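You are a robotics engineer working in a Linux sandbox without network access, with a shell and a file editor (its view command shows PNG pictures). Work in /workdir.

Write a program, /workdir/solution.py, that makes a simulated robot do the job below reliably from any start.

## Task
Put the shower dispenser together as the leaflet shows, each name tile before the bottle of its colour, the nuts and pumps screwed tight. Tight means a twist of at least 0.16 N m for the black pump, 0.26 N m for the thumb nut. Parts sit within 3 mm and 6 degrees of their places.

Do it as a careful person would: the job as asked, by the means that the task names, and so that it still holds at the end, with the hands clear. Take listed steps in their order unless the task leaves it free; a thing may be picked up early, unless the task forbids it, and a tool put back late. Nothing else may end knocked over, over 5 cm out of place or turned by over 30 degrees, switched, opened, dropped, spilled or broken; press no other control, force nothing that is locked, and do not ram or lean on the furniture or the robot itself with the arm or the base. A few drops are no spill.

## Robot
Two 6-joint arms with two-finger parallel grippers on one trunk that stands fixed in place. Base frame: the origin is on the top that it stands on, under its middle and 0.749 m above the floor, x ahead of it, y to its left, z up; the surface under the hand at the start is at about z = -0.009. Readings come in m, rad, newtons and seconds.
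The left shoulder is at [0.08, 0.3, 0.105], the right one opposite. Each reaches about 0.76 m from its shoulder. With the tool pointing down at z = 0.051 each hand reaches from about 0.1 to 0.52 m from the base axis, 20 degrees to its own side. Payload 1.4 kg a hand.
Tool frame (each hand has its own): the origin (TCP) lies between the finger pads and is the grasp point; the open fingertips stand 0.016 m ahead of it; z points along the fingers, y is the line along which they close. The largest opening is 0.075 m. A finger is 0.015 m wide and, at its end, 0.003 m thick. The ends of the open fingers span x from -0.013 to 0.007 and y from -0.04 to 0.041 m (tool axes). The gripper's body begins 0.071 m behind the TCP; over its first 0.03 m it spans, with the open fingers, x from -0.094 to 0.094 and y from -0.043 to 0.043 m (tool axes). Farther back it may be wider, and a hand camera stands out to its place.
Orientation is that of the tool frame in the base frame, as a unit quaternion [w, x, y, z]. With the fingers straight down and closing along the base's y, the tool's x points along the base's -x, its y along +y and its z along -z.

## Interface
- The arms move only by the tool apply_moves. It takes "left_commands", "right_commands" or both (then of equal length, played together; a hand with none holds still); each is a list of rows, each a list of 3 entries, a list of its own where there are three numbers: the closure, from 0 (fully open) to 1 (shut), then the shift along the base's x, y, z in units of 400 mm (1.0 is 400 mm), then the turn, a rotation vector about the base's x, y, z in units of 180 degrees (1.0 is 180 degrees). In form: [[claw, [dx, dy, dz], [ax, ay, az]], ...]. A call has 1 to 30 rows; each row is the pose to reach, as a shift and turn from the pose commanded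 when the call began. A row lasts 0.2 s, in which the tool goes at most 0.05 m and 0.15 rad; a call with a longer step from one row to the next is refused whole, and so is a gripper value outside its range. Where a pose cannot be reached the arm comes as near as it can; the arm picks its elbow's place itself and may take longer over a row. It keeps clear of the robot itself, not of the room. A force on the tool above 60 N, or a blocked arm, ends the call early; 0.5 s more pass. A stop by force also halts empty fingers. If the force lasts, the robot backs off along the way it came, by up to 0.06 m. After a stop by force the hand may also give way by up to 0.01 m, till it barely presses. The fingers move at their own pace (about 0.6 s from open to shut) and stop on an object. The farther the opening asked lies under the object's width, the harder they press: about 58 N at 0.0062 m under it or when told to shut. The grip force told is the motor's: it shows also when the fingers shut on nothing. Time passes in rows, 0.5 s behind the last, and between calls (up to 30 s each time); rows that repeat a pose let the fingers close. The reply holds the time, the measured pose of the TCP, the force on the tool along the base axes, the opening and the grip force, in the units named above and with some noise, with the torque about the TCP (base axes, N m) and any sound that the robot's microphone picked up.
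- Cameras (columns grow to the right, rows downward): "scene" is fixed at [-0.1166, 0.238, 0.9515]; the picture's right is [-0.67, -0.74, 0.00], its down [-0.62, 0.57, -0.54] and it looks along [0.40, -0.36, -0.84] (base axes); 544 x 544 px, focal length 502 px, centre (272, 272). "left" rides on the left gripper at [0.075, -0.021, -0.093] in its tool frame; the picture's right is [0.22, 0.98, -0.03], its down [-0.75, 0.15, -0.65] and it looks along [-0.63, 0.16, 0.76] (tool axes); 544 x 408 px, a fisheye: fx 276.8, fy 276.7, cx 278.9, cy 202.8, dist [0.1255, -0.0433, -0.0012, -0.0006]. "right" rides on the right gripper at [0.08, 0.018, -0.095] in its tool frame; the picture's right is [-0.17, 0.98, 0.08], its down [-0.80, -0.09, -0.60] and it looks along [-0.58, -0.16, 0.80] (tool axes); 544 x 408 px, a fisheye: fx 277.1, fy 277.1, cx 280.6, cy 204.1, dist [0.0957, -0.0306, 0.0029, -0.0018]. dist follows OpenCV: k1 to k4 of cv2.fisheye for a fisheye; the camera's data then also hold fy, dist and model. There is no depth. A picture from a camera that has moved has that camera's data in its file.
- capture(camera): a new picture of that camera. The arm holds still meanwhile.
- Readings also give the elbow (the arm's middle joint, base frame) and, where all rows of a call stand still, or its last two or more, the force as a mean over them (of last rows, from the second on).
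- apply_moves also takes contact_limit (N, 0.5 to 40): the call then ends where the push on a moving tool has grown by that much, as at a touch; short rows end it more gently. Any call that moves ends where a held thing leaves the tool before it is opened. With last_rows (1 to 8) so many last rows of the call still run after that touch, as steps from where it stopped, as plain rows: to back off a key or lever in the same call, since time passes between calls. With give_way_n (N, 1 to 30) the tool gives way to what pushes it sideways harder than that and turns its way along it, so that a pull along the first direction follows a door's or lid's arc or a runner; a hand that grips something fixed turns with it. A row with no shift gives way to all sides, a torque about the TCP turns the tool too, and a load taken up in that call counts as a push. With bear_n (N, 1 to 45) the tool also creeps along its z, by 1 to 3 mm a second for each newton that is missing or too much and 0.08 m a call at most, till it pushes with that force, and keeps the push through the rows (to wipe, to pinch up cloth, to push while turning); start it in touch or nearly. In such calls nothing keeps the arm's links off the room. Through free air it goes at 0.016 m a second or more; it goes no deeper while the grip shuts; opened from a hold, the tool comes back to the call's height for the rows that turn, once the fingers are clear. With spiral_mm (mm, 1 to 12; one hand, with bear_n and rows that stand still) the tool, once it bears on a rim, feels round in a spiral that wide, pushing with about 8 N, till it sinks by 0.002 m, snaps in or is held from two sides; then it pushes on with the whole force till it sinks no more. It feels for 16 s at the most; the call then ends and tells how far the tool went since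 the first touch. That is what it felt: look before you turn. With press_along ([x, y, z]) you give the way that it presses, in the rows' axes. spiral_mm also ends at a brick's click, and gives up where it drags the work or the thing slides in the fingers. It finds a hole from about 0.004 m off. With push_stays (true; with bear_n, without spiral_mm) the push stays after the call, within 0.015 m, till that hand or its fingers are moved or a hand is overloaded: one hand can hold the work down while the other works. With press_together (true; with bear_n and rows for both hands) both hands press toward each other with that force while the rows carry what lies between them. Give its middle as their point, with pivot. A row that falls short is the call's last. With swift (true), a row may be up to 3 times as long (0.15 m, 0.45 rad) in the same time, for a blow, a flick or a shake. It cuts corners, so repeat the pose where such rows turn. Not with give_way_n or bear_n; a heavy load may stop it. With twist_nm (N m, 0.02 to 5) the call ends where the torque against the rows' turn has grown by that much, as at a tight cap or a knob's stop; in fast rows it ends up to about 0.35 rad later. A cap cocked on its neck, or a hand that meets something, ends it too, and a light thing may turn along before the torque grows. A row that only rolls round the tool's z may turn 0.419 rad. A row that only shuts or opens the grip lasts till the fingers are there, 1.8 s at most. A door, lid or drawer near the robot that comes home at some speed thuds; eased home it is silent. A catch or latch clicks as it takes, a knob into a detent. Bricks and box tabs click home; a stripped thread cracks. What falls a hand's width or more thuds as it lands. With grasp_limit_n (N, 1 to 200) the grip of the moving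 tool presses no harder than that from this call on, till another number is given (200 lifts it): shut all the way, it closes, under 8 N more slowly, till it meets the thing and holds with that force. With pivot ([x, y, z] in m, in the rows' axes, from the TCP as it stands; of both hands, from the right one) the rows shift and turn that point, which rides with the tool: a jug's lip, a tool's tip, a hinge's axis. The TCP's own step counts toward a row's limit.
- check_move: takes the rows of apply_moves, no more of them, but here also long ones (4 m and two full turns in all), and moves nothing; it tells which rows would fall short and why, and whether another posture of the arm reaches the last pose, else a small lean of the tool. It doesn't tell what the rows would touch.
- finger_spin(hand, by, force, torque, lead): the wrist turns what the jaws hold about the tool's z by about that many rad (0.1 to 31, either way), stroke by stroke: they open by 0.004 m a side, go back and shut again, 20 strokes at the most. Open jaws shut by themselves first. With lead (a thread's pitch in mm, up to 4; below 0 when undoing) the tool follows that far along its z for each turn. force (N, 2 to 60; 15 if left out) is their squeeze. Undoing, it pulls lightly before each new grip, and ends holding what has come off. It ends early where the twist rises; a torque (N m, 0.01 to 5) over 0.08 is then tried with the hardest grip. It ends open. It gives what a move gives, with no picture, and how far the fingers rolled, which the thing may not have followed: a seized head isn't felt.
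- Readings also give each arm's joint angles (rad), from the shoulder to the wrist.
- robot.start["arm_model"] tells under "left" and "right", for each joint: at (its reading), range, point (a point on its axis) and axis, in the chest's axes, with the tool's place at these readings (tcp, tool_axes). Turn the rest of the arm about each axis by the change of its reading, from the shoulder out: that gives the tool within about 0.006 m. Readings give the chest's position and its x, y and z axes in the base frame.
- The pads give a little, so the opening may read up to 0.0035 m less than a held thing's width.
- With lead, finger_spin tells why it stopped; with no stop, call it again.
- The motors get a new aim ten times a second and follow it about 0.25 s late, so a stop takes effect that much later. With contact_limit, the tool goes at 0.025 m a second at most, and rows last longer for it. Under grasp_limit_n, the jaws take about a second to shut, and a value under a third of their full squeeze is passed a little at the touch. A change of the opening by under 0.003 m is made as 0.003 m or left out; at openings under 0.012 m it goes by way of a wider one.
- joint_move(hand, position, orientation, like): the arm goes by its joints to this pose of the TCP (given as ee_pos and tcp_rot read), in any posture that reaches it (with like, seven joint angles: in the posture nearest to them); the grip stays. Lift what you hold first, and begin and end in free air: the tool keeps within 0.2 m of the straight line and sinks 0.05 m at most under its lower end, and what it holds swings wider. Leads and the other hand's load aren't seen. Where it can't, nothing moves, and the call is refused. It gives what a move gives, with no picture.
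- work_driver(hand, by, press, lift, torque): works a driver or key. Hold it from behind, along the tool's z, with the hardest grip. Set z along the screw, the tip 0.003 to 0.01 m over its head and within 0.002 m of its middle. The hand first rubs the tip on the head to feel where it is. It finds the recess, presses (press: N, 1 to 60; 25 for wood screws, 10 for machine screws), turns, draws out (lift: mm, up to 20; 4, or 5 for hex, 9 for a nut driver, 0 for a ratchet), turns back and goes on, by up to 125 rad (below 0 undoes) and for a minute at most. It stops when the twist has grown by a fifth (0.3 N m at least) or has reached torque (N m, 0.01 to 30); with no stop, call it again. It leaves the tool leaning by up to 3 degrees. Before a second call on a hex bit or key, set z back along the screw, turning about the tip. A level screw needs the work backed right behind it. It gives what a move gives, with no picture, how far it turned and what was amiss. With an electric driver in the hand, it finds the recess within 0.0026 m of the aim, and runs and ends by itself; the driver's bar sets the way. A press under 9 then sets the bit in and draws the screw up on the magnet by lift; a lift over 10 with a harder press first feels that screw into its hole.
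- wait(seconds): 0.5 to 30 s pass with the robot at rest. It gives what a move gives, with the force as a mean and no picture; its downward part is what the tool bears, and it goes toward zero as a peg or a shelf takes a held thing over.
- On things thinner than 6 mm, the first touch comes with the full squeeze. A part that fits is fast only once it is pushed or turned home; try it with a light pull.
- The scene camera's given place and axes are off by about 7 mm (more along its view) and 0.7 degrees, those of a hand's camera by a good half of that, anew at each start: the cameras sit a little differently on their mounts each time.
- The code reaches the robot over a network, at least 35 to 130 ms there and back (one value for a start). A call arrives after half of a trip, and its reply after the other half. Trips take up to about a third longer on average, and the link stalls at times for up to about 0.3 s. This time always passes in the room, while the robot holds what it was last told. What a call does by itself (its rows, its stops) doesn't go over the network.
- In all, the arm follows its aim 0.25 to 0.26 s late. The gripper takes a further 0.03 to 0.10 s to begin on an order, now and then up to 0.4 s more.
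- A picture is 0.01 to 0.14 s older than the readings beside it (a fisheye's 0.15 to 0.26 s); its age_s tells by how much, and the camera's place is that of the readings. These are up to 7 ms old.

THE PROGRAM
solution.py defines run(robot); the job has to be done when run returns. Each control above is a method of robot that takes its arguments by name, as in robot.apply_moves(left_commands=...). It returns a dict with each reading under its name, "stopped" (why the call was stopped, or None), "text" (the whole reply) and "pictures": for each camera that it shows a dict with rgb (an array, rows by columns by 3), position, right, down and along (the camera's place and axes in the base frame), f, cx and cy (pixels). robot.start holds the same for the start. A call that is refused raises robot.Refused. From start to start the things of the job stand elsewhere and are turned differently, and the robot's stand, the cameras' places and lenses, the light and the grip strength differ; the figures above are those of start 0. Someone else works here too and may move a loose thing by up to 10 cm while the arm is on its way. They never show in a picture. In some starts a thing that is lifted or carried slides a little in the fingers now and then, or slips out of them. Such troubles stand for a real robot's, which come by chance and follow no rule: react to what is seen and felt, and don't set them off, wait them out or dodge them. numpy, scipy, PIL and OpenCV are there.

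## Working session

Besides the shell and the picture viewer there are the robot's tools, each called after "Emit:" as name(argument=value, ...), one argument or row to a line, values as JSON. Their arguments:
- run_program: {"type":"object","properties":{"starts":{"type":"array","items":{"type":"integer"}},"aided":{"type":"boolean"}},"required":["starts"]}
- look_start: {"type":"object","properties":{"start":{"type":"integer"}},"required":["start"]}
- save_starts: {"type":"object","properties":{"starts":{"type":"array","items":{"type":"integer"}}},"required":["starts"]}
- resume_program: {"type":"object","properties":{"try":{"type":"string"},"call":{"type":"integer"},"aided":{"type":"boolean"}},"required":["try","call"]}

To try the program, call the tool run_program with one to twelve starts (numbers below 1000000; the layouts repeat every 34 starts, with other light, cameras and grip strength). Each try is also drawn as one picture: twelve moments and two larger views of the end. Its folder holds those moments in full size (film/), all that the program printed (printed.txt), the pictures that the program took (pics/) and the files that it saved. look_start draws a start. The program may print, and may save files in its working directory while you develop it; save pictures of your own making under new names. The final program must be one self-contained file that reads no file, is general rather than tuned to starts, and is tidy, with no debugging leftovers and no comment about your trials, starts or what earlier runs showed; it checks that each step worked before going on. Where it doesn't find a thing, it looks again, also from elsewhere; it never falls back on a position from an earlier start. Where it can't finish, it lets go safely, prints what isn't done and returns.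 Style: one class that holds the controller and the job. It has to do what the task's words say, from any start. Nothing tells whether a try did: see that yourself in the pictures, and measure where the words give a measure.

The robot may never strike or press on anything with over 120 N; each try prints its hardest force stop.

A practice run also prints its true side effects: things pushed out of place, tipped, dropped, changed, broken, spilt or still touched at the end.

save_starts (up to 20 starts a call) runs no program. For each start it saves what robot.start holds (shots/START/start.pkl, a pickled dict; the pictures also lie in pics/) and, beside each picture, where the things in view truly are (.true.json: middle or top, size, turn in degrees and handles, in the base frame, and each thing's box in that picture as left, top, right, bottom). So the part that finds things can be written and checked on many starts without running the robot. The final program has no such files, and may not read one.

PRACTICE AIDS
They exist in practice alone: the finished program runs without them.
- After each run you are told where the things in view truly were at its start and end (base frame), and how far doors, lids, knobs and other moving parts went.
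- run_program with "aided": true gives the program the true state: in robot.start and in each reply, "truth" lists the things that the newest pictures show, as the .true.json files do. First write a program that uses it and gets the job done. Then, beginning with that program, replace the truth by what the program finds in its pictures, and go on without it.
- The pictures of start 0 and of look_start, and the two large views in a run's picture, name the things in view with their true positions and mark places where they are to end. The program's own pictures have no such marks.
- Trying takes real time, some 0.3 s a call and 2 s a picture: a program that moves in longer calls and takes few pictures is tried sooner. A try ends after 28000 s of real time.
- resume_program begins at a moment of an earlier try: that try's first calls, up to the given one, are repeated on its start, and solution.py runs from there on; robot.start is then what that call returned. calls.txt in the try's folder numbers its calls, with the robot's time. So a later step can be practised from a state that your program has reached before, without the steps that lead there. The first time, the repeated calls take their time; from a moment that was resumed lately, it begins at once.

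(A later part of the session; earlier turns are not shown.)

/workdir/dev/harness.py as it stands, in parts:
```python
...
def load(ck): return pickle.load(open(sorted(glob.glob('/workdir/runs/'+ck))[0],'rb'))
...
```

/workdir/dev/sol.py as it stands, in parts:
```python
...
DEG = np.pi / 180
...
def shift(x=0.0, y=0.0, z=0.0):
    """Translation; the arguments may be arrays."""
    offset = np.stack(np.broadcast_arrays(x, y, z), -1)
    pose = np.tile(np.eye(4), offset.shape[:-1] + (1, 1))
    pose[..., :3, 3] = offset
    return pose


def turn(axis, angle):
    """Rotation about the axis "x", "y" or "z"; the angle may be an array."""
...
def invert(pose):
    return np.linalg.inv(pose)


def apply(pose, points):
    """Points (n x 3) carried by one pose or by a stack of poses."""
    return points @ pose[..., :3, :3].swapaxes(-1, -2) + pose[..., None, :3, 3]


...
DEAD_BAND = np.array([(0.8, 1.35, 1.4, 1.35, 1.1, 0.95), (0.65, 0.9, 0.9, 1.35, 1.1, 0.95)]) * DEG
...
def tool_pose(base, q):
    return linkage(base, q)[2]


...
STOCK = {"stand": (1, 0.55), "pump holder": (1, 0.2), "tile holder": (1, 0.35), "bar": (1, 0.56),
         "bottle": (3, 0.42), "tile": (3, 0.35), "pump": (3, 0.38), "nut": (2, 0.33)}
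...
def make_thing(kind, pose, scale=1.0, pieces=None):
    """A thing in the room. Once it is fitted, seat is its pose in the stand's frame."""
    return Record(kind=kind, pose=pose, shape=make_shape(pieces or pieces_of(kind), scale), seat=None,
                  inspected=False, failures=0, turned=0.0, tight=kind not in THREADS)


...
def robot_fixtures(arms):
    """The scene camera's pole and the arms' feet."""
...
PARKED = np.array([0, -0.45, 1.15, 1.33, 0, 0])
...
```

```bash
cd /workdir && cat src/60_seeing.py src/80_job.py
```

```text
    # ------------------------------------------------------------ seeing

    def look(self, arm):
        """A picture from the hand's camera, with the camera's true pose."""
        view = make_view(self.robot.capture(camera=arm.name)["pictures"][arm.name])
        view.arm, view.opening, view.reading, view.pose = arm, arm.opening, arm.reading, arm.tool @ arm.camera
        view.terms = error_terms(arm.reading, arm.heading)
        view.free, view.blockers = free_mask(view), [hand_of(self.other(arm))]
        return view

    def viewpoint(self, arm, point, distance, dislike, blockers):
        """Cost and joint angles of a good place to see the point from; dislike rates the directions from it."""
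        around, tilt, far, roll, up, aside = self.random.uniform(
            (-np.pi, 0.1, 0.85, -np.pi, -0.45, -0.4), (np.pi, 1.3, 1.6, np.pi, -0.15, 0.4), (2500, 6)).T
        cameras = (shift(*point) @ turn("z", around) @ turn("y", tilt + np.pi) @ shift(z=-far * distance)
                   @ turn("z", roll) @ turn("x", up) @ turn("y", aside))
        q = joint_angles(arm.base, cameras @ invert(arm.camera))
        cost = far + dislike(unit(cameras[:, :3, 3] - point)) + 0.1 * length(q - arm.q)
        for thing in blockers:
            cost += 2 * hidden_by(thing.shape, thing.pose, point, cameras[:, :3, 3], 0.003)
        fit = np.flatnonzero((self.room(arm, q) > 0) & (np.abs(q[:, 0]) < 1.7))
        fit = fit[self.clearances(arm, q[fit], self.things).min(1) > 0.03]
        return min(((cost[n], arm, q[n]) for n in fit), key=lambda option: option[0], default=(np.inf, arm, PARKED))

    def look_at(self, point, distance, count, excepted=None, arms=None):
        """Pictures of the point from different sides."""
        views = []

        def dislike(ways):
            return (np.arccos(ways[:, 2]) - 0.5) ** 2 + sum(
                np.maximum(0.7 - length(ways - unit(view.pose[:3, 3] - point)), 0) for view in views)

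        for _ in range(count):
            options = [self.viewpoint(arm, point, distance, dislike, self.besides(excepted))
                       for arm in arms or self.arms]
            _, arm, q = min(options, key=lambda option: option[0] + 0.4 * self.parked(option[1]))
            with contextlib.suppress(RuntimeError):
                self.travel(arm, q)
                views.append(self.look(arm))
        return views

    def survey(self, views):
        """Add pictures of the table from high up, from all postures that the walls allow and that are new."""
        for arm in self.arms:
            for q in (np.r_[swing, posture] for posture, swings in SURVEY for swing in swings):
                options = q + arm.trim[:6] - np.outer(np.arange(0, 0.6, 0.1), [arm.side, 0, 0, 0, 0, 0])
                for q in options[self.clearances(arm, options, self.things).min(1) > 0.025][:1]:
                    if all(view.arm is not arm or length(view.reading - q) > 0.3 for view in views):
                        self.travel(arm, q)
                        views.append(self.look(arm))

    def refit(self, views, thing, reaches=(0.006, 0.004, 0.003)):
        """Correct the pose of a thing that lies loose, and say what share of its outline is there."""
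        blockers = self.besides(thing)
        views = best_views(views, thing, blockers)
        spread = flat(reaches[0], 0.15)
        if len(views) > 1:
            spread = flat(reaches[0], 0.15, 0.003 if thing.kind in ("pump", "bar", "tile") else 0.001,
                          0.12 if thing.kind == "pump" else 0.005)
        fit = fit_outline(views, thing.shape, thing.pose, spread, reaches, blockers)
        if thing.kind in ("pump", "bottle") and len(views) > 1 and fit.share > 0.25:
            thing.pose = fit.pose
            fit = fit_outline(views, thing.shape, best_roll(views, thing, blockers), spread, reaches, blockers)
        thing.pose = fit.pose
        return fit.share

    def measure_stand(self, views, stand, reaches):
        """Correct the stand's pose and size, and say what share of its outline is there."""
        blockers = self.besides(stand)
        fit = fit_outline(best_views(views, stand, blockers, 12), stand.shape, stand.pose, flat(0.005, 0.05),
                          reaches, blockers, 0.05)
        stand.pose, stand.shape = fit.pose, make_shape([(stand.shape.solids, stand.shape.edges)], fit.factor)
        return fit.share

    def all_of(self, kind):
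        return [thing for thing in self.things if thing.kind == kind]

    def missing(self, kind):
        return STOCK[kind][0] - len(self.all_of(kind))

    def adopt(self, views, kind, poses):
        """Add things of this kind near those of the poses that the views bear out."""
        guesses = [make_thing(kind, pose, self.scale) for pose in poses]
        shares = [self.refit(views, guess) for guess in guesses]
        for share, guess in sorted(zip(shares, guesses), key=lambda pair: -pair[0]):
            core = np.r_[corners_of(guess)[0].mean(0), 0][None, None]
            taken = any(clearance(core, thing)[0] < 0.008 * (thing.kind == kind) for thing in self.things)
            if share > STOCK[kind][1] and self.missing(kind) and not taken:
                guess.redness = redness_of(best_views(views, guess, self.things), guess, self.things)
                self.things.append(guess)

    def search(self, views, kind, ways=1):
        """Look through the views for what is missing of this kind, lying in its usual way or in more ways."""
        if kind == "tile":
            self.adopt(views, kind, [holder.pose @ self.scaled(x, 0, 0.006)
                                     for holder in self.all_of("tile holder") for x in PLACES])
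        if self.missing(kind):
            shape, area = make_thing(kind, None, self.scale).shape, bare_area(self.table, self.things)
            self.adopt(views, kind, [pose for rest in rests_of(kind, self.scale)[:ways] for pose in likely_poses(
                views, shape, rest, (0, 2 * np.pi), area, self.things, 8 * self.missing(kind))])

    def scaled(self, x, y, z):
        return shift(x * self.scale, y * self.scale, z * self.scale)

    def find_stand(self, views):
        """Find the stand, and round it the table and the room that the arms may use."""
        self.things = robot_fixtures(self.arms)
        area = bare_area(None, self.things)
        guesses = [make_thing("stand", pose, scale) for scale in (0.95, 1.05) for pose in likely_poses(
            views, make_thing("stand", None, scale).shape, shift(), FACING, area, self.things, 2)]
        shares = [self.measure_stand(views, guess, (0.012, 0.006, 0.004, 0.003)) for guess in guesses]
        if max(shares) < STOCK["stand"][1]:
            raise RuntimeError("the stand is not to be seen")
        self.stand, self.table = guesses[np.argmax(shares)], make_thing("table", None)
        area = np.hypot(MAP_X[:, None] - self.stand.pose[0, 3], MAP_Y - self.stand.pose[1, 3]) < 0.1
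        self.table.pose = likely_poses(views, self.table.shape, shift(), FACING, area, self.things, 1)[0]
        self.things += [self.stand, make_thing("walls", self.table.pose)]

    def recalibrate(self, views):
        calibrate(self.arms, views, (8, 3))
        self.read(self.reply)
        self.measure_stand(views, self.stand, (0.008, 0.004, 0.002, 0.002))
        self.scale = self.stand.shape.radius / make_thing("stand", None).shape.radius

    def take_stock(self):
        """Calibrate the arms, read the leaflet and find all things."""
        sides = [box((0, side * 1.59, 0), (2, 2, 2), 9) for side in (1, -1)]
        self.things, views = robot_fixtures(self.arms) + [make_thing("walls", shift(), pieces=sides)], []
        for arm in self.arms:
            path = np.array([arm.q, arm.q, arm.q, PARKED])
            path[1:3, 1:4] = (0, 1.3, 1.45), PARKED[1:4]
            self.follow(arm, subdivide(path, 0.04))
            self.open_to(arm, 0.013)
        self.survey(views)
        calibrate(self.arms, views, (32, 10))
        self.read(self.reply)
        self.find_stand(views)
        self.survey(views)
        self.recalibrate(views)
        fit = fit_leaflet(views, self.table, self.things)
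        leaflet = make_thing("leaflet", fit.pose, fit.factor)
        self.order = colour_order(best_views(views, leaflet, self.things), leaflet, self.things)
        self.things.append(leaflet)
        for kind in STOCK:
            self.search(views, kind, 1 + (kind == "pump holder"))
        self.things += [make_thing("bar rest", shift(*bar.pose[:2, 3]) @ turn("z", yaw_of(bar.pose)), self.scale)
                        for bar in self.all_of("bar")]
        for arm in self.arms[::-1]:
            for swing, reach in ((0.3, 0.3), (-0.2, 0.42), (-0.8, 0.42), (-0.9, 0.25)):
                spot = arm.base @ turn("z", swing * arm.side) @ shift(reach, 0, -0.1)
                views += self.look_at(spot[:3, 3], 0.2, 2, arms=[arm])
        self.recalibrate(views)
        for thing in self.besides(self.stand):
            if thing.kind in STOCK:
                thing.shape = make_thing(thing.kind, None, self.scale).shape
                self.refit(views, thing, (0.008, 0.004, 0.003))
        for kind in STOCK:
            self.search(views, kind, 2)

    def loose(self, kind):
        return [thing for thing in self.all_of(kind) if thing.seat is None]

    def fitted(self, *kinds):
        return [thing for thing in self.things if thing.kind in kinds and thing.seat is not None]

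    def inspect(self, kind):
        """Look closely at the loose parts of this kind whose poses are in doubt, and forget those that aren't there."""
        for part in self.loose(kind):
            if not part.inspected:
                views = self.look_at(centre_of(part), 0.14 + part.shape.radius, 3, part)
                part.inspected = self.refit(views, part, (0.008, 0.004, 0.002)) > 0.9 * STOCK[kind][1]
                if not part.inspected:
                    self.things = self.besides(part)

    def locate(self, kind):
        """Make sure where the parts of this kind are; look for missing ones from above, then from lower down."""
        self.inspect(kind)
        views = []
        for stage in range(4):
            if not self.missing(kind) or (self.loose(kind) and kind in THREADS):
                return
            for arm in self.arms:
                self.park(arm)
                self.open_to(arm, 0.013)
            self.survey(views)
            spots = [centre_of(thing) for thing in self.all_of("pump holder") + [self.stand]] * (stage == 1)
            spots += list(self.random.uniform((0.05, -0.65, 0), (0.6, 0.65, 0), (8 * (stage > 1), 3)))
            for spot in spots:
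                views += self.look_at(spot * [1, 1, 0] + 0.02 * Z, 0.27, 5 if stage == 1 else 2)
            self.search(views, kind, 2)
            self.inspect(kind)
        if self.missing(kind):
            raise RuntimeError("a %s is nowhere to be seen" % kind)

    def fit_stand(self, views, pose, reaches):
        """The fit of the stand, together with the bottles and the bar in it, near this pose."""
        parts = self.fitted("bottle", "bar")
        shape = make_shape([moved(self.stand.shape, 0 * Z)] + [moved(part.shape, part.seat[:3, 3]) for part in parts])
        level = shift(*pose[:2, 3]) @ turn("z", yaw_of(pose))
        return fit_outline(views, shape, level, flat(reaches[0] / 3, 2 * reaches[0], 0.001, 0.002), reaches,
                           self.besides(self.stand, *parts))

    def see_stand(self, views, mark=None):
        """The stand's pose as the views show it; shifted so that the mark, a part in it, fits best."""
        fit = self.fit_stand(views, self.stand.pose, (0.006, 0.003, 0.002, 0.001))
        if fit.count > 80 and fit.share < 0.2:
            raise RuntimeError("the stand is not where it was")
        seat = mark.seat if mark else shift()
        mark = mark or self.stand
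        return fit_outline(views, mark.shape, fit.pose @ seat, flat(0.0007, 0.003 * (mark is self.stand), 0),
                           (0.002, 0.001), self.besides(mark)).pose @ invert(seat)

    def set_stand(self, pose):
        self.stand.pose = pose
        for part in self.fitted(*SEATS):
            part.pose = pose @ part.seat

    def relocate_stand(self):
        """Find the stand again, in case that it has been moved."""
        views, reaches = self.look_at(centre_of(self.stand), 0.3, 4, self.stand), (0.02, 0.012, 0.006, 0.003)
        fit = self.fit_stand(views, self.stand.pose, reaches)
        if fit.share < 0.45:
            self.survey(views)
            others = self.besides(self.stand, *self.fitted(*SEATS))
            poses = likely_poses(views, self.stand.shape, shift(), FACING, bare_area(self.table, others), others, 6)
            fit = max(fit, *(self.fit_stand(views, pose, reaches) for pose in poses), key=lambda fit: fit.share)
        self.set_stand(fit.pose)
    # ------------------------------------------------------------ the steps

    def choices(self, kind):
        """The loose parts of this kind, each with the seat that it would go to next."""
        seats = [self.scaled(*place) for place in SEATS[kind]]
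        if kind in ("bottle", "tile"):
            by_colour = sorted(self.all_of(kind), key=lambda part: part.redness)
            return [(part, seats[place]) for part, place in zip(by_colour, self.order) if part.seat is None]
        empty = [seat for seat in seats if all(abs(part.seat[0, 3] - seat[0, 3]) > 0.01 for part in self.fitted(kind))]
        return [(part, seat) for part in self.loose(kind) for seat in empty[:1 if len(empty) > 2 else 2]]

    def left_to_do(self, kind):
        return len(SEATS[kind]) - sum(part.tight for part in self.fitted(kind))

    def advance(self, kind):
        """Do the next thing for the parts of this kind."""
        for part in self.fitted(kind):
            if not part.tight:
                return self.screw(part)
        self.locate(kind)
        for arm in self.arms:
            self.park(arm)
        move = min((self.plan(part, seat) for part, seat in self.choices(kind)), key=lambda move: move.cost)
        self.take(move)
        self.glide(move.arm, shift(z=LIFT) @ move.arm.tool)
        if move.spot is None:
            return self.fit(move.arm, move.seat)
        return self.put_down(move.arm, move.spot)

    def free_hands(self):
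        """Put down what a hand still carries, or let go of what it grips."""
        for arm in self.arms:
            part = arm.part
            if not part:
                continue
            lifted = length(gap(self.move.origin, part.pose)[:3]) > 0.008
            if part.seat is None and lifted and self.holds(arm):
                self.withdraw(arm, self.move.seat)
                spots = np.r_[[self.move.origin], self.free_spots(part, self.move.origin)]
                costs = self.access(arm, part, spots @ arm.grasp, arm.width, LIFT) + self.random.random(len(spots))
                self.put_down(arm, spots[np.argmin(np.r_[99, costs[1:]])])
            else:
                self.let_go(arm)
                if part.seat is None and lifted:
                    self.things = self.besides(part)

    def complete(self, kind):
        """Fit all parts of this kind, taking up the work anew after each mishap."""
        mishaps, upset = 0, False
        for _ in range(40):
            if not self.left_to_do(kind):
                return
            try:
                if upset:
                    self.free_hands()
                    self.relocate_stand()
                upset, self.move = False, None
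                self.advance(kind)
            except (RuntimeError, self.robot.Refused) as mishap:
                print("Mishap:", mishap)
                mishaps, upset = mishaps + (1 if self.move else 4), True
                if self.move:
                    self.move.part.failures += 1
                if mishaps > 11:
                    break
        raise RuntimeError("giving up on the %ss" % kind)

    def run(self):
        """Do the job, leave the hands clear and say what isn't done."""
        steps = [self.take_stock] + [functools.partial(self.complete, kind) for kind in SEATS]
        for stage in (steps, [self.free_hands], *([functools.partial(self.park, arm)] for arm in self.arms)):
            try:
                for step in stage:
                    step()
            except (RuntimeError, self.robot.Refused) as reason:
                print("Stopped:", reason)
        undone = ["%d x %s" % (self.left_to_do(kind), kind) for kind in SEATS if self.left_to_do(kind)]
        print("Not done: " + ", ".join(undone) if undone else "The dispenser is assembled.")


def run(robot):
    DispenserAssembly(robot).run()
```

```bash
cd /workdir && cat src/70_handling.py dev/harness.py dev/t_plan.py dev/ed.py lg.sh
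```

```text
    # ------------------------------------------------------------ handling

    def take(self, move):
        """Grip the part after a last look at it."""
        arm, part, back = move.arm, move.part, shift(z=-GRIPS[move.part.kind].back)
        self.move, part.inspected = move, False
        if np.isinf(move.cost):
            raise RuntimeError("the %s is out of reach" % part.kind)
        self.open_to(arm, move.width + SPARE)
        self.travel(arm, joint_angles(arm.base, part.pose @ move.grip @ back))
        views = [self.look(arm)]
        if part.seat is not None:
            self.set_stand(self.see_stand(views, part))
        elif self.refit(views, part, (0.008, 0.004, 0.002)) < 0.7 * STOCK[part.kind][1]:
            raise RuntimeError("the %s is not where it was" % part.kind)
        move.origin, goal = part.pose, part.pose @ move.grip
        self.settle(arm, goal @ back, 0.002)
        self.glide(arm, goal)
        self.settle(arm, goal)
        if length(gap(arm.tool, goal)[:3]) > 0.005:
            self.glide(arm, goal @ back)
            raise RuntimeError("something keeps the fingers from the %s" % part.kind)
        slack = gap(invert(move.grip), invert(arm.tool) @ part.pose) * [1, 0, 1, 0, 1, 0]
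        arm.part, arm.width, arm.grasp = part, move.width, invert(nudge(invert(move.grip), slack))
        self.open_to(arm, 0)
        self.check_grip(arm)

    def holds(self, arm):
        return -min(0.005, 0.8 * arm.width) < arm.opening - arm.width < 0.003

    def check_grip(self, arm):
        if not self.holds(arm):
            raise RuntimeError("the %s is not in the fingers as it should be" % arm.part.kind)

    def edge_away(self, arm, goal):
        """Glide toward the goal as far as the arm reaches and comes no nearer to anything than it should."""
        q = np.r_[[arm.q], joint_angles(arm.base, between(arm.tool, goal, 0.008))]
        free = self.clearances(arm, q, self.besides(arm.part))
        fine = (self.room(arm, q) > -0.06) & (free > np.minimum(free[0], 0) - 0.004).all(1)
        if fine[1]:
            self.follow(arm, q[1:][np.logical_and.accumulate(fine[1:])])

    def let_go(self, arm):
        part, arm.part = arm.part, None
        self.open_to(arm, max(arm.width, arm.opening) + SPARE)
        self.edge_away(arm, arm.tool @ shift(z=-GRIPS[part.kind].back))

    def see_held(self, arm, views, tries):
        """Correct the held part's pose in the fingers; with more tries it is found even if it has slid."""
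        self.check_grip(arm)
        part, axes, best = arm.part, arm.tool[:3, :3], Record(pose=arm.part.pose, share=-1)
        steps = np.kron(np.eye(2), axes)
        steps[:3, 3:] = np.cross(axes.T, part.pose[:3, 3] - arm.tool[:3, 3]).T
        spread = steps * [0.001, 0.0005, 0.001, 0.01, 0.02, 0.012]
        for n in range(tries):
            slide = spread @ (self.random.normal(0, 3.5, 6) * (self.random.random(6) < 0.4)) * (n > 0)
            fit = fit_outline(views, part.shape, nudge(best.pose, slide), spread, (0.004, 0.002, 0.001),
                              self.besides(part))
            fit.share -= (n > 0) * 0.8 / (fit.count + 1) ** 0.5
            best = max(best, fit, key=lambda fit: fit.share)
        part.pose, arm.grasp = best.pose, invert(best.pose) @ arm.tool
        return best.share

    def put_down(self, arm, spot):
        self.travel(arm, joint_angles(arm.base, shift(z=LIFT) @ spot @ arm.grasp))
        if arm.part.kind != "pump":
            self.see_held(arm, [self.look(arm)], 12)
        self.glide(arm, shift(z=-0.002) @ spot @ arm.grasp, 0.005)
        self.let_go(arm)

    def watch(self, arm, level):
        """Bring the other hand's camera to where it sees the held part from the side, down to this level."""
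        _, across, ahead, place = arm.tool[:3].T
        point = 0.3 * place + 0.7 * apply(arm.part.pose, level * Z)[0]
        _, other, q = self.viewpoint(self.other(arm), point, 0.18 - level / 2,
                                     lambda ways: -4 * np.abs(ways @ across) - ways @ ahead,
                                     [hand_of(arm), *self.besides(arm.part)])
        self.open_to(other, 0.013)
        with contextlib.suppress(RuntimeError):
            self.travel(other, q)

    def sight(self, arm, seat, tries=1):
        """Look at the held part and the stand together, with the other hand too if that stands by."""
        mark, views = None, [self.look(eye) for eye in (arm, self.other(arm)) if not self.parked(eye)]
        if arm.part.kind == "pump":
            mark = min(self.fitted("bottle"), key=lambda bottle: abs(bottle.seat[0, 3] - seat[0, 3]))
        self.set_stand(self.see_stand(views[:1], mark))
        for view in views[1:]:
            view.pose = self.stand.pose @ invert(self.see_stand([view], mark)) @ view.pose
        self.see_held(arm, views, tries)

    def height_over(self, arm, seat):
        return (invert(self.stand.pose @ seat) @ arm.part.pose)[2, 3]

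    def hover(self, arm, aim, level, tolerance):
        """Hold the part where a short dip brings it to the aim, most exactly so at this level of the part."""
        goal, point = self.stand.pose @ aim @ arm.grasp, apply(invert(arm.grasp), level * Z)[0]
        q = joint_angles(arm.base, goal)
        if not self.room(arm, q) > -0.04:
            raise RuntimeError("the seat is out of reach with this grip")
        q[1] += (0.002 + 4 * tolerance) / jacobian(arm.base, q, goal[:3, 3])[2, 1]
        self.settle(arm, tool_pose(arm.base, q), tolerance, point, GRIPS[arm.part.kind].lever)

    def peck(self, arm, seat, mouth, level, play):
        """Dip the part at the mouth, each time a little farther aside, until it goes in; says whether it did."""
        for n in range(8):
            aside = 0.8 * play * n ** 0.5 * np.exp(2.4j * n)
            self.hover(arm, seat @ shift(aside.real, aside.imag, mouth), level, 0.4 * play)
            for _ in range(2):
                self.dip(arm, max(self.height_over(arm, seat) - mouth, 0) + 0.004)
            self.sight(arm, seat)
            if self.height_over(arm, seat) < max(mouth - 0.004, mouth / 2):
                return True
            self.dip(arm, self.height_over(arm, seat) - mouth - 0.004)
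        return False

    def lower(self, arm, seat, height):
        """Lower the part bit by bit to this height over its seat, as long as it follows."""
        before = np.inf
        while height + 0.001 < self.height_over(arm, seat) < before - 0.002:
            before = self.height_over(arm, seat)
            self.glide(arm, self.stand.pose @ seat @ shift(z=max(before - 0.016, height)) @ arm.grasp, 0.005)

    def insert(self, arm, seat, watched):
        """Aim the part by sight and work it down into its seat; says whether it got there."""
        for n, (mouth, level, play) in enumerate(self.scale * np.array(GRIPS[arm.part.kind].mouths)):
            if n:
                self.park(self.other(arm))
                self.lower(arm, seat, mouth + 0.006)
                if self.height_over(arm, seat) > mouth + 0.015:
                    return False
            if watched:
                self.watch(arm, level)
            if not n:
                self.sight(arm, seat, 20)
                self.hover(arm, seat @ shift(z=mouth), level, 0.0012)
            self.sight(arm, seat)
            if not self.peck(arm, seat, mouth, level, play):
                return False
        self.lower(arm, seat, -0.002)
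        return self.height_over(arm, seat) < 0.006

    def withdraw(self, arm, seat):
        """Raise the held part out of its seat."""
        depth = rise_of(arm.part, self.scale) - self.height_over(arm, seat)
        if depth > 0 and length(gap(self.stand.pose @ seat, arm.part.pose)[:2]) < 0.03:
            self.edge_away(arm, shift(z=depth + 0.002) @ arm.tool)

    def fit(self, arm, seat):
        """Carry the held part to its seat, put it in and see that it is there."""
        part, rise = arm.part, shift(z=rise_of(arm.part, self.scale))
        self.travel(arm, joint_angles(arm.base, rise @ self.stand.pose @ seat @ arm.grasp))
        for watched in (part.kind in THREADS, True, True):
            if self.insert(arm, seat, watched):
                self.let_go(arm)
                part.seat = seat
                return self.confirm(part)
            self.withdraw(arm, seat)
        raise RuntimeError("the %s does not go in" % part.kind)

    def confirm(self, part):
        """Check that the part sits in its seat; if it doesn't, it counts as loose again."""
        views = []
        for _ in range(2):
            views += self.look_at(apply(part.pose, part.shape.high * Z)[0], 0.13 + part.shape.radius, 2, part)
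            self.set_stand(self.see_stand(views))
            fit = fit_outline(views, part.shape, part.pose, flat(0.002, 0.03, 0.003, 0.02), (0.008, 0.004, 0.002),
                              self.besides(part))
            miss = gap(part.pose, fit.pose)
            if fit.share > 0.7 * STOCK[part.kind][1] and length(miss[:3]) < 0.004 and length(miss[3:5]) < 6 * DEG:
                return
        part.pose, part.seat = fit.pose, None
        raise RuntimeError("the %s does not sit in its place" % part.kind)

    def stroke(self, move):
        """Grip the seated part, turn it clockwise and let go; says whether the twist that it needs was reached."""
        arm, part, thread = move.arm, move.part, THREADS[move.part.kind]
        self.take(move)
        start, axis = arm.tool, shift(*part.pose[:3, 3])
        angles = np.linspace(0, move.angle, int(move.angle / 0.11) + 2)
        aims = joint_angles(arm.base, axis @ turn("z", -angles) @ invert(axis) @ start)
        aims = aims[np.logical_and.accumulate(self.room(arm, aims) > -0.03)]
        if len(aims) < 2:
            raise RuntimeError("the wrist can't turn the %s from here" % part.kind)
        lead = 0.8 * DEAD_BAND * np.tanh(np.diff(aims, axis=0) / 0.0033)
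        resisted = self.send(arm, aims[1:] + lead, twist_nm=TWIST_MARGIN * thread.torque)
        turned = (0.5 - yaw_of(arm.tool @ invert(start))) % (2 * np.pi) - 0.5
        shares = np.minimum([part.turned, part.turned + turned], 2 * np.pi * thread.turns) / (2 * np.pi * thread.turns)
        part.seat = part.seat @ self.scaled(0, 0, thread.travel * (shares[0] - shares[1]))
        part.seat = part.seat @ turn("z", -turned * (part.kind == "pump"))
        part.turned += turned
        self.let_go(arm)
        self.set_stand(self.stand.pose)
        return resisted

    def screw(self, part):
        """Turn the seated part until it has run down its thread and has twice resisted with the twist asked for."""
        run_down, resisted = 2 * np.pi * THREADS[part.kind].turns, 0
        move = self.plan_stroke(part)
        for _ in range(60):
            resisted = (resisted + 1) * self.stroke(move)
            if resisted > 1 or part.turned > run_down + 4 * np.pi * (part.failures + 1):
                break
            if part.kind == "pump":
                move = self.plan_stroke(part)
        self.confirm(part)
        part.tight = resisted > 1 and (part.turned > 0.75 * run_down or part.failures > 2)
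        if not part.tight:
            raise RuntimeError("the %s does not come tight as it should" % part.kind)
from core import *
import traceback
class Rec:
    """robot proxy: counts calls, logs them to log.txt, keeps truth"""
    def __init__(s,r,n=0): s.r=r;s.start=r.start;s.Refused=r.Refused;s.n=n;s.T={};s.f=open('log.txt','a',buffering=1);s.note(r.start);s.clock=0
    def note(s,o):
        for t in o.get('truth') or []:
            for k in list(s.T):
                if k[0]==t['name'] and (t['name'] not in('black pump','thumb nut') or length(np.array(k[1])-t['centre'])<.02):
                    if length(np.array(k[1])-t['centre'])>.004 and any(w in k[0] for w in('holder','rest','leaflet','stand')): s.log('   MOVED',k[0],k[1],t['centre'],'call',s.n)
                    del s.T[k]
        for t in o.get('truth') or []: s.T[t['name'],tuple(t['centre'])]=t
        if 'truth' in o: s.now=o['truth']
    def log(s,*a): print(*a,file=s.f)
    def __getattr__(s,k):
        def f(**kw):
            if os.path.exists('/workdir/STOP'): raise SystemExit
            s.n+=1
            try: o=getattr(s.r,k)(**kw)
            except s.Refused as e: s.log('   #%d REFUSED'%s.n,k,e);raise
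            s.note(o);s.clock=o.get('clock',s.clock)
            x=[l for l in o.get('text','').split('\n') if l and not l.startswith(('left_','right_','clock','chest','left joints','right joints'))]
            x=[l for l in x if k!='capture' and not (l.startswith('Ran ') and len(l)<22) and 'joints allow' not in l and 'torque grew' not in l]
            if x: s.log('   #%d'%s.n,k,' | '.join(x)[:400])
            F=max(length(np.array(o.get(a+'_contact_force',[0.]))) for a in('left','right'))
            if F>14: s.log('   FORCE %.0f call %d'%(F,s.n))
            return o
        return f
def fmt(g): return '[%s | %s]'%(' '.join('%.1f'%x for x in g[:3]*1e3),' '.join('%.1f'%x for x in g[3:]/DEG))
class Job(DispenserAssembly):
    quick=False
    def log(s,*a): s.robot.log('%d t%.0f'%(s.robot.n,s.robot.clock),*a)
    def save(s,tag,extra=None):
        r=s.robot;s.robot=None;s.reply={k:v for k,v in s.reply.items() if k!='pictures'};s.extra=extra
        pickle.dump((s,r.n,r.T),open('ck_%04d_%s.pkl'%(r.n,tag),'wb'));s.robot=r;s.extra=None
    def shot(s,view,things,tag):
        im=gam(cv2.resize(np.ascontiguousarray(view.rgb[...,::-1]),None,fx=1.5,fy=1.5,interpolation=cv2.INTER_CUBIC))
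        for th in things:
            t=outline(view,th.shape,th.pose,s.besides(th))
            for p,a in zip(t.pixels,agreement(t)): cv2.circle(im,tuple(np.round((1.5*p+.25)*4).astype(int)),4,(0,int(255*a),int(255*(1-a))),-1,cv2.LINE_AA,2)
        cv2.imwrite('o_%04d_%s.jpg'%(s.robot.n,tag),im)
    def off(s,th):
        T=[t for t in getattr(s.robot,'now',[]) if KEY[th.kind] in t['name']]
        if not T: return ''
        t=min(T,key=lambda t:length(centre_of(th)[:2]-t['centre'][:2]));return 'true off %.0f tilt %.0f/%.0f'%(1e3*length(centre_of(th)[:2]-t['centre'][:2]),t['tilt'],np.arccos(min(th.pose[2,2],1))/DEG)
    def refit(s,views,thing,*a,**k):
        p=thing.pose;r=super().refit(views,thing,*a,**k)
        if 0<len(views)<4:
            s.log('refit%d'%len(views),thing.kind,'%.2f'%r,fmt(gap(p,thing.pose)),s.off(thing))
            for i,v in enumerate(views):
                if len(views)==1 or r<.5: s.shot(v,[thing],'refit%d'%i)
        return r
    def see_held(s,arm,views,*a):
        p=arm.part.pose;r=super().see_held(arm,views,*a);T=invert(arm.tool);s.log('held %.2f'%r,fmt(gap(T@p,T@arm.part.pose)))
        for v,tag in zip(views,('held','side')): s.shot(v,[t for t in s.things if t is s.stand or t.seat is not None or t is arm.part],tag)
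        return r
    def fit_stand(s,views,*a):
        r=super().fit_stand(views,*a);s.log('stand%d %.2f n%d'%(len(views),r.share,r.count),fmt(gap(s.stand.pose,r.pose)),'z %.1f'%(r.pose[2,3]*1e3))
        if r.share<.3 and r.count>60: p=s.stand.pose;s.set_stand(r.pose);s.shot(views[0],[t for t in s.things if t is s.stand or t.seat is not None],'stand');s.set_stand(p)
        return r
    def settle(s,arm,goal,tolerance=.001,point=0*Z,*a):
        n=s.robot.n;P=shift(*point);g=gap(goal@P,arm.tool@P);super().settle(arm,goal,tolerance,point,*a);s.log('settle',s.robot.n-n,fmt(g),'->',fmt(gap(goal@P,arm.tool@P)))
    def over(s,arm,seat,tag,fresh=True):
        if fresh and s.robot.T: s.look(arm)
        s.log(tag,fmt(gap(seat,invert(s.stand.pose)@arm.part.pose)),s.truth(KEY[arm.part.kind],seat))
    def sight(s,arm,seat,*a):
        h=s.height_over(arm,seat);super().sight(arm,seat,*a);s.over(arm,seat,'OVER kin %.1f'%(h*1e3),False);s.pecks+=1
    pecks=0
    def peck(s,arm,seat,mouth,*a):
        s.pecks=0;r=super().peck(arm,seat,mouth,*a);s.log('PECK',arm.part.kind,'mouth %.1f'%(mouth*1e3),s.pecks,r);return r
    def insert(s,arm,*a):
        r=super().insert(arm,*a)
        if not r: s.log('RETRY',arm.part.kind)
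        return r
    def take(s,m,*a):
        s.log('take' if hasattr(m,'angle') else 'TAKE',m.part.kind,m.arm.name,'cost %.1f lean %.0f w%.0f'%(m.cost,np.arctan2(m.grip[2,0],-m.grip[2,2])/DEG,m.width*1e3),m.part.pose[:3,3],'angle %.0f'%(m.angle/DEG) if hasattr(m,'angle') else 'spot %s'%m.spot[:2,3] if m.spot is not None else '')
        if not hasattr(m,'angle'): s.save('take',m)
        super().take(m,*a);s.log('width %.1f of %.1f'%(m.arm.opening*1e3,m.width*1e3))
    def stroke(s,m):
        r=super().stroke(m);s.log('stroke',m.part.kind,'%.2f'%(m.part.turned/2/np.pi),'RESISTED'*r,s.truth(KEY[m.part.kind],m.part.seat));return r
    def screw(s,part):
        if s.quick and part.kind=='nut':
            m=s.plan_stroke(part);s.stroke(m);s.stroke(m);part.tight=True;return
        super().screw(part);s.log('TIGHT',part.kind,'%.2f'%(part.turned/2/np.pi))
    def confirm(s,part):
        seat=part.seat
        try: super().confirm(part)
        finally: s.log('SEATED' if part.seat is not None else 'UNSEATED',s.truth(KEY[part.kind],seat),'want foot %.0f'%(1e3*(seat[2,3]+part.shape.low[2])))
    patience=5;mishaps=0
    def complete(s,kind):
        s.mishaps=0
        try: super().complete(kind)
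        except (TimeoutError,RuntimeError):
            s.log('GIVEUP',kind)
            if kind in('bottle','bar'): raise RuntimeError('gave up')
            s.free_hands()
    def relocate_stand(s):
        s.mishaps+=1
        if s.mishaps>=s.patience: raise TimeoutError
        super().relocate_stand()
    def advance(s,kind):
        try: super().advance(kind)
        except Exception as e: s.log('MISHAP',kind,e,'@',' '.join(f.name for f in traceback.extract_tb(e.__traceback__) if f.filename.endswith('sol.py')));s.save('mishap');raise
    def free_hands(s):
        try: super().free_hands()
        except Exception as e: s.log('MISHAP free',e);s.save('mishap');raise
    def search(s,views,kind,*a):
        n=s.missing(kind);super().search(views,kind,*a)
        if n and (s.missing(kind) or s.stocked): s.log('SEARCH',kind,len(views),'missing',n,'->',s.missing(kind))
        if n and s.stocked: s.save('search',views)
    stocked=False
    def take_stock(s):
        super().take_stock();s.stocked=True;s.save('stock');s.log('STOCK s=%.3f cpu %.0f'%(s.scale,time.process_time()),s.order,report(s,list(s.robot.T.values())) if s.robot.T else '')
    def run(s):
        try: super().run()
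        finally: s.log('END cpu %.0f'%time.process_time(),{k:s.left_to_do(k) for k in SEATS if s.left_to_do(k)});s.save('end')
    def truth(s,name,seat):
        """true pose in the true stand's frame (mm), relative to the seat"""
        T=list(s.robot.T.values());st=[t for t in T if 'stand' in t['name']];N=[t for t in getattr(s.robot,'now',[]) if name in t['name']]
        if not st or not N: return ''
        st=st[0];S=invert(shift(*st['centre'][:2],st['foot_top_z'][0])@turn('z',st['yaw']*DEG)@shift(*seat[:2,3]));P=lambda t:apply(S,np.array([t['centre']]))[0,:2]
        t=min(N,key=lambda t:length(P(t)));return '%s (%.0f %.0f) foot %.0f yaw %.0f tilt %.0f'%(t['name'].replace('name ',''),*P(t)*1e3,1e3*(t['foot_top_z'][0]-st['foot_top_z'][0]),t['yaw']-st['yaw'],t['tilt'])
def load(ck): return pickle.load(open(sorted(glob.glob('/workdir/runs/'+ck))[0],'rb'))
def begin(robot,ck=None):
    if ck is None: return Job(Rec(robot))
    j,n,T=load(ck);j.robot=Rec(robot,n);j.robot.T=T
    return j
from core import *
sys.path.insert(0,'..');import lay
class R: pass
def world(n):
    r=R();r.start=pickle.load(open(f'/workdir/shots/{n}/start.pkl','rb'));j=DispenserAssembly(r);T=lay.things(n)
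    for a in j.arms: a.q=PARKED.copy();a.tool=tool_pose(a.base,a.q)
    st=[t for t in T if 'stand' in t['name']][0];s=j.scale=st['size'][0]/.3;P=lambda t,z=0:shift(*t['centre'][:2],z)@turn('z',t['yaw']*DEG)
    j.stand=make_thing('stand',P(st),s);j.table=make_thing('table',P(st)@shift(0,.035));j.things=robot_fixtures(j.arms)+[j.stand,make_thing('walls',j.table.pose)]
    L=[t for t in T if 'leaflet' in t['name']]
    if L: j.things.append(make_thing('leaflet',P(L[0],.007)@shift(0,-L[0]['size'][1]/2)@turn('x',LEAFLET_SLOPE),L[0]['size'][0]/.42))
    for k in('pump holder','tile holder','bar','bottle','tile','nut','pump'):
        for t in T:
            if KEY[k] not in t['name']: continue
            p=P(t,{'bar':.012*s,'tile':.006*s}.get(k,0))
            if k=='pump holder' and t['tilt']: p=p@shift(-.05*s)@rests_of(k,s)[1]
            th=make_thing(k,p,s)
            if k=='pump':
                for i in range(50):
                    th.pose=p@turn('z',j.random.uniform(0,6.3))@shift(-.02)@rests_of(k,s)[0]@turn('z',j.random.uniform(-2,2))
                    b=np.c_[apply(th.pose,th.shape.edges[:,:3]),th.shape.edges[:,12]][None]
                    if min(clearance(b,o)[0] for o in j.things)>0: break
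            j.things.append(th)
    return j
def why(j,part,seat):
    G,W,L=grips_of(part,j.scale);o=''
    for nm,pose,rise in(('take',part.pose,LIFT),('fit',j.stand.pose@seat,rise_of(part,j.scale))):
        f=lambda:[int(np.isfinite(j.access(a,part,pose@G,W,rise)+L).sum()) for a in j.arms]
        r=f();o+=' %s %s%s'%(nm,pose[:2,3].round(2),r)
        if not sum(r):
            T=j.things
            for t in T:
                if t is part: continue
                j.things=[x for x in T if x is not t]
                if sum(f()): o+=' -'+t.kind+str(f())
            j.things=T
            for a in j.arms:
                b=a.base;a.base=shift(z=5)@b
                if sum(f()): o+=' -'+a.name+str(f())
                a.base=b
            j.things=[];o+=' none'+str(f());j.things=T
    return o
if __name__=='__main__':
  for n in map(int,sys.argv[1:]):
    j=world(n);o='%2d'%n;t0=time.time();W='';j.order=np.array([2,1,0])
    for t in j.things: t.redness=j.random.random()
    for k in SEATS:
        o+=' |'+k[:3]
        for it in range(8):
            if not j.choices(k): break
            m=min((j.plan(p,s) for p,s in j.choices(k)),key=lambda m:m.cost)
            o+=' %s%.0f%s'%(m.arm.name[0],m.cost,'*'*(m.spot is not None))
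            if np.isinf(m.cost): W+='\n     '+k+why(j,m.part,[s for p,s in j.choices(k) if p is m.part][0])
            if m.spot is None or np.isinf(m.cost):
                m.part.seat=m.seat;j.set_stand(j.stand.pose)
                if k in THREADS: s=j.plan_stroke(m.part);o+='(%.0f)'%s.cost
            else: m.part.pose=m.spot
    print(o,'%.0fs'%(time.time()-t0),W,flush=True)
def sub(f,a,b):
    f='/workdir/src/'+f+'.py' if '/' not in f else f
    s=open(f).read();assert s.count(a)==1,(f,a,s.count(a));open(f,'w').write(s.replace(a,b))
def meth(f,name,new):
    """replace a method or function by new text"""
    import re
    f='/workdir/src/'+f+'.py' if '/' not in f else f
    s=open(f).read();m=re.search(r'^( *)def %s\('%name,s,re.M);assert m,name
    e=re.search(r'^ {0,%d}\S'%len(m.group(1)),s[m.end():].split('\n',1)[1],re.M)
    end=len(s) if not e else s.index('\n',m.end())+1+e.start()
    old=s[m.start():end];tail=old[len(old.rstrip('\n')):]
    open(f,'w').write(s[:m.start()]+(new.strip('\n')+tail if new else '')+s[end:])
# lg.sh RUN_startK [from-call] [to-call] [exclude-regex]
awk -v a=${2:-0} -v b=${3:-99999} '{ if ($1+0>0) n=$1+0; if (n>=a && n<=b) print }' /workdir/runs/$1/log.txt | grep -v "${4:-zzzz}" | sed 's/out of reach, approached as far as the arm can//; s/-0\.0\b/0/g; s/\b0\.0\b/0/g' | cut -c1-150
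```

```bash
cd /workdir && cat dev/core.py dev/plot.py build.py m.py; cat dev/t_hold.py; ls runs/031_start13 runs/032_start10 | head -40; cat solution.py
```

```text
import os
os.environ.setdefault('OPENBLAS_NUM_THREADS','1')
import glob,pickle,sys,time,json
sys.path.insert(0,'/workdir/dev')
from sol import *
import sol
from mont import mont
cv2.setNumThreads(1)
np.set_printoptions(precision=3,suppress=True,linewidth=170)
def gam(im,g=.7): return (255*(im/255.)**g).astype(np.uint8)
def overlay(view,items,size=400,pad=12,blockers=(),box_=None):
    tr=[outline(view,s,p,blockers) for s,p in items]
    P=np.vstack([t.pixels for t in tr]+[np.zeros((0,2))])
    if box_ is not None: lo,hi=np.array(box_[0],float),np.array(box_[1],float)
    elif len(P)<2: lo,hi=np.zeros(2),np.array([544.,408])
    else: lo,hi=P.min(0)-pad,P.max(0)+pad
    k=size/max(hi-lo);c=(lo+hi)/2
    M=np.array([[k,0,size/2-k*c[0]],[0,k,size/2-k*c[1]]])
    im=gam(cv2.warpAffine(np.ascontiguousarray(view.rgb[...,::-1]),M,(size,size),flags=cv2.INTER_CUBIC))
    for t in tr:
        for p,a in zip(t.pixels,agreement(t)): cv2.circle(im,tuple(np.round((k*p+M[:,2])*4).astype(int)),5,(0,int(255*a),int(255*(1-a))),-1,cv2.LINE_AA,2)
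    return im
KEY={'stand':'stand','pump holder':'pump holder','tile holder':'tile holder','bar':'locking','bottle':'bottle','tile':'name tile','pump':'black pump','nut':'nut'}
def report(j,T,V=None):
    o=[]
    for k in STOCK:
        TT=[t for t in T if KEY[k] in t['name']];s=k+':'
        for th in j.all_of(k):
            if not TT: s+=' ?';continue
            t=min(TT,key=lambda t:length(centre_of(th)[:2]-t['centre'][:2]));s+=' %.0f'%(1e3*length(centre_of(th)[:2]-t['centre'][:2]))
            if V: s+='(%.2f)'%j.refit(V,th)
            if k in('bottle','tile') and not j.missing(k) and ('teal','cream','orange')[sum(x.redness<th.redness for x in j.all_of(k))] not in t['name']: s+='COLOUR!'
        o.append(s+' MISSING'*j.missing(k))
    return ' '.join(o)
from core import *
def topview(j,k=700,poses=()):
    im=np.full((int(.85*k),int(1.6*k),3),255,np.uint8);P=lambda p:np.c_[(.8-p[:,1])*k,(.75-p[:,0])*k].astype(np.int32)
    col=dict(pump=(0,0,0),nut=(0,180,220),bottle=(150,150,0),tile=(200,0,200),robot=(160,160,160))
    for t in j.things:
        if t.kind=='walls':
            for c in corners_of(t): cv2.polylines(im,[cv2.convexHull(P(c))],True,(0,0,255),1)
            continue
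        for c in corners_of(t): cv2.polylines(im,[cv2.convexHull(P(c))],True,getattr(t,'col',col.get(t.kind,(40,90,160))),1+(t.kind=='pump'))
    return im
"""python build.py -> dev/sol.py (the final program); `python build.py final` also copies it to solution.py"""
import glob,sys,re
parts=[open(f).read().strip('\n') for f in sorted(glob.glob('/workdir/src/*.py'))]
s=''
for p in parts: s+=('' if not s else '\n\n' if p.startswith('    ') else '\n\n\n')+p
s+='\n';compile(s,'sol','exec')
open('/workdir/dev/sol.py','w').write(s)
if 'final' in sys.argv: open('/workdir/solution.py','w').write(s)
print(s.count('\n'),'lines; long:',[i+1 for i,l in enumerate(s.split('\n')) if len(l)>120])
import sys,glob,cv2
sys.path.insert(0,'/workdir/dev');from mont import mont
F=[f for a in sys.argv[3:] for f in sorted(glob.glob('/workdir/runs/'+a))]
mont([cv2.imread(f) for f in F],int(sys.argv[1]),'/workdir/v/a.jpg',[f.split('start')[1][:-4] for f in F],float(sys.argv[2]))
from harness import *
ims=[];L=[]
for n in(10,25,32,41,20,19):
    j,_,T=load('03[12]_start%d/ck_*views*'%n);V=j.extra;H=j.all_of('pump holder')[0]
    if n==19: H=j.all_of('pump')[2]
    c=centre_of(H)*[1,1,0]+.02*Z
    def sc(v):
        d=v.pose[:3,3]-c;return in_sight(v,c[None],j.besides(H)).all()*(abs(unit(d)@H.pose[:3,1])+.2)/length(d)
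    for v in sorted(V,key=sc)[-3:]:
        p=project(v,c);r=.13*277/length(v.pose[:3,3]-c)
        ims.append(overlay(v,[(t.shape,t.pose) for t in j.all_of('pump')],260,blockers=j.all_of('pump holder'),box_=(p-r,p+r)));L.append(str(n))
mont(ims,6,'/workdir/v/a.jpg',L)
runs/031_start13:
calls.txt
ck_0118_stock.pkl
ck_0118_views.pkl
film
film.png
log.txt
pics
printed.txt
solution.py

runs/032_start10:
calls.txt
ck_0116_stock.pkl
ck_0116_views.pkl
film
film.png
log.txt
pics
printed.txt
solution.py
import sys
sys.path.insert(0,'/workdir/dev')
from harness import *
def run(robot):
    j=begin(robot);S=j.search;V=[]
    def search(views,*a):
        V[:]=views;S(views,*a)
    j.search=search;sv=j.save;j.save=lambda *a:None
    j.take_stock();del j.search,j.save
    j.save('stock');j.save('views',V)
```

```bash
cd /workdir/dev && cat > worlds.py <<'E'
from harness import *
def path(n,tag='stock'):
    n={7:41}.get(n,n)
    F=sorted(glob.glob('/workdir/runs/0[23][129]_start%d/ck_*%s*'%(n,tag)));return F[-1] if F else None
def fresh(j):
    for a in j.arms:
        a.dead_band=DEAD_BAND;a.trail=[]
    fx=robot_fixtures(j.arms);T=[]
    for t in j.things:
        if t.kind=='robot': continue
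        if t.kind in STOCK or t.kind=='bar rest': t.shape=make_thing(t.kind,None,j.scale).shape
        for k,v in vars(make_thing(t.kind,None)).items():
            if not hasattr(t,k): setattr(t,k,v)
        T.append(t)
    j.things=fx+T
    return j
class Quiet:
    n=0;clock=0;T={}
    def log(s,*a): pass
def world(n,tag='stock'):
    j,_,T=pickle.load(open(path(n,tag),'rb'));j.__class__=DispenserAssembly;fresh(j)
    for a in j.arms: a.q=PARKED.copy();a.tool=tool_pose(a.base,a.q)
    return j,list(T.values())
if __name__=='__main__':
    for n in range(34):
        j,T=world(n);H=[t for t in T if 'pump holder' in t['name']][0];S=invert(shift(*H['centre'][:2],H['foot_top_z'][0])@turn('z',H['yaw']*DEG))
        print(n,'H%d'%H['tilt'],' '.join('(%.0f %.0f z%.0f-%.0f t%d)'%(*apply(S,np.array([t['centre']]))[0,:2]*1e3,*(np.array(t['foot_top_z'])-H['foot_top_z'][0])*1e3,t['tilt']) for t in T if 'black pump' in t['name']))
E
python worlds.py
```

```text
0 H90 (-156 -226 z-15-58 t101) (-77 -170 z-13-39 t90) (-128 170 z-15-54 t99)
1 H0 (48 -34 z-5-48 t92) (175 -60 z-8-51 t92) (11 -136 z-12-67 t101)
2 H90 (83 -160 z-4-32 t90) (8 80 z-12-38 t92) (-72 -193 z-11-35 t90)
3 H0 (-97 -39 z-6-65 t101) (-67 131 z-13-38 t90) (76 -193 z-13-69 t101)
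4 H0 (-81 -237 z-12-36 t90) (-407 -79 z-12-66 t101) (46 -141 z-12-36 t90)
5 H0 (-102 31 z-14-48 t97) (61 -61 z-5-48 t92) (-154 -276 z-14-55 t101)
6 H90 (-52 196 z-12-67 t101) (291 -205 z-14-55 t101) (-43 80 z-12-37 t90)
7 H0 (65 -154 z-12-36 t90) (-8 -31 z-4-44 t90) (45 -91 z-3-35 t90)
8 H90 (-30 204 z-5-33 t90) (100 247 z-12-67 t101) (-74 264 z-13-46 t96)
9 H0 (9 -162 z-12-35 t90) (108 -62 z-12-64 t101) (-30 -211 z-13-38 t92)
10 H0 (79 -71 z-15-59 t101) (-171 -120 z-15-59 t101) (-35 27 z-5-52 t92)
11 H0 (-38 -153 z-13-39 t92) (140 -171 z-8-54 t101) (13 -66 z-8-54 t101)
12 H0 (128 -53 z-12-36 t90) (-85 63 z-12-36 t90) (80 -1 z-10-48 t92)
13 H90 (176 -105 z-10-53 t101) (297 -164 z-10-53 t101) (-46 103 z-12-67 t101)
14 H90 (146 -172 z-12-35 t90) (113 -116 z-12-35 t90) (185 137 z-3-34 t90)
15 H90 (118 11 z-15-59 t101) (9 86 z-15-59 t101) (-172 178 z-15-59 t101)
16 H0 (-27 -101 z-13-51 t101) (121 8 z-9-49 t101) (-129 15 z-13-51 t101)
17 H0 (-67 84 z-4-32 t90) (41 -177 z-11-35 t90) (-142 10 z-9-51 t101)
18 H0 (-436 -41 z-13-37 t90) (-100 -38 z-12-63 t101) (-38 -103 z-13-37 t90)
19 H0 (-12 -199 z-15-58 t101) (-238 -151 z-9-58 t101) (-119 -64 z0-46 t90)
20 H0 (122 -109 z-3-35 t90) (50 -39 z-3-35 t90) (105 98 z-13-39 t92)
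21 H0 (-112 -221 z-13-41 t95) (57 -139 z-12-34 t90) (-114 -155 z-10-49 t101)
22 H90 (-61 139 z-9-49 t101) (203 39 z-12-51 t101) (264 -190 z-12-50 t101)
23 H0 (74 -141 z-12-36 t90) (-298 156 z-12-36 t90) (-136 -169 z-11-60 t101)
24 H90 (-87 -285 z-13-44 t93) (-34 -246 z-13-42 t92) (-198 23 z-13-38 t90)
25 H0 (86 -181 z-12-38 t90) (-60 34 z-4-47 t90) (111 -358 z-12-38 t90)
26 H90 (123 87 z-11-35 t90) (-280 -120 z-9-56 t104) (16 -335 z-11-35 t90)
27 H0 (-152 59 z-14-57 t101) (98 -58 z-12-38 t90) (-26 -138 z-11-64 t101)
28 H0 (138 -165 z-2-34 t90) (-11 49 z-10-50 t101) (-19 -251 z-3-38 t92)
29 H0 (-50 74 z-13-38 t90) (-48 -166 z-11-55 t101) (-46 -113 z-8-53 t92)
30 H0 (128 -207 z-12-36 t90) (164 -58 z-12-36 t90) (69 -104 z-12-36 t90)
31 H0 (-37 -204 z-11-56 t101) (-7 55 z-11-56 t101) (164 -18 z-11-56 t101)
32 H0 (-377 157 z-13-48 t96) (-59 -24 z-4-49 t92) (-107 80 z-11-64 t101)
33 H0 (-238 -117 z-13-46 t95) (-49 150 z-12-37 t90) (-18 -124 z-12-37 t90)
```

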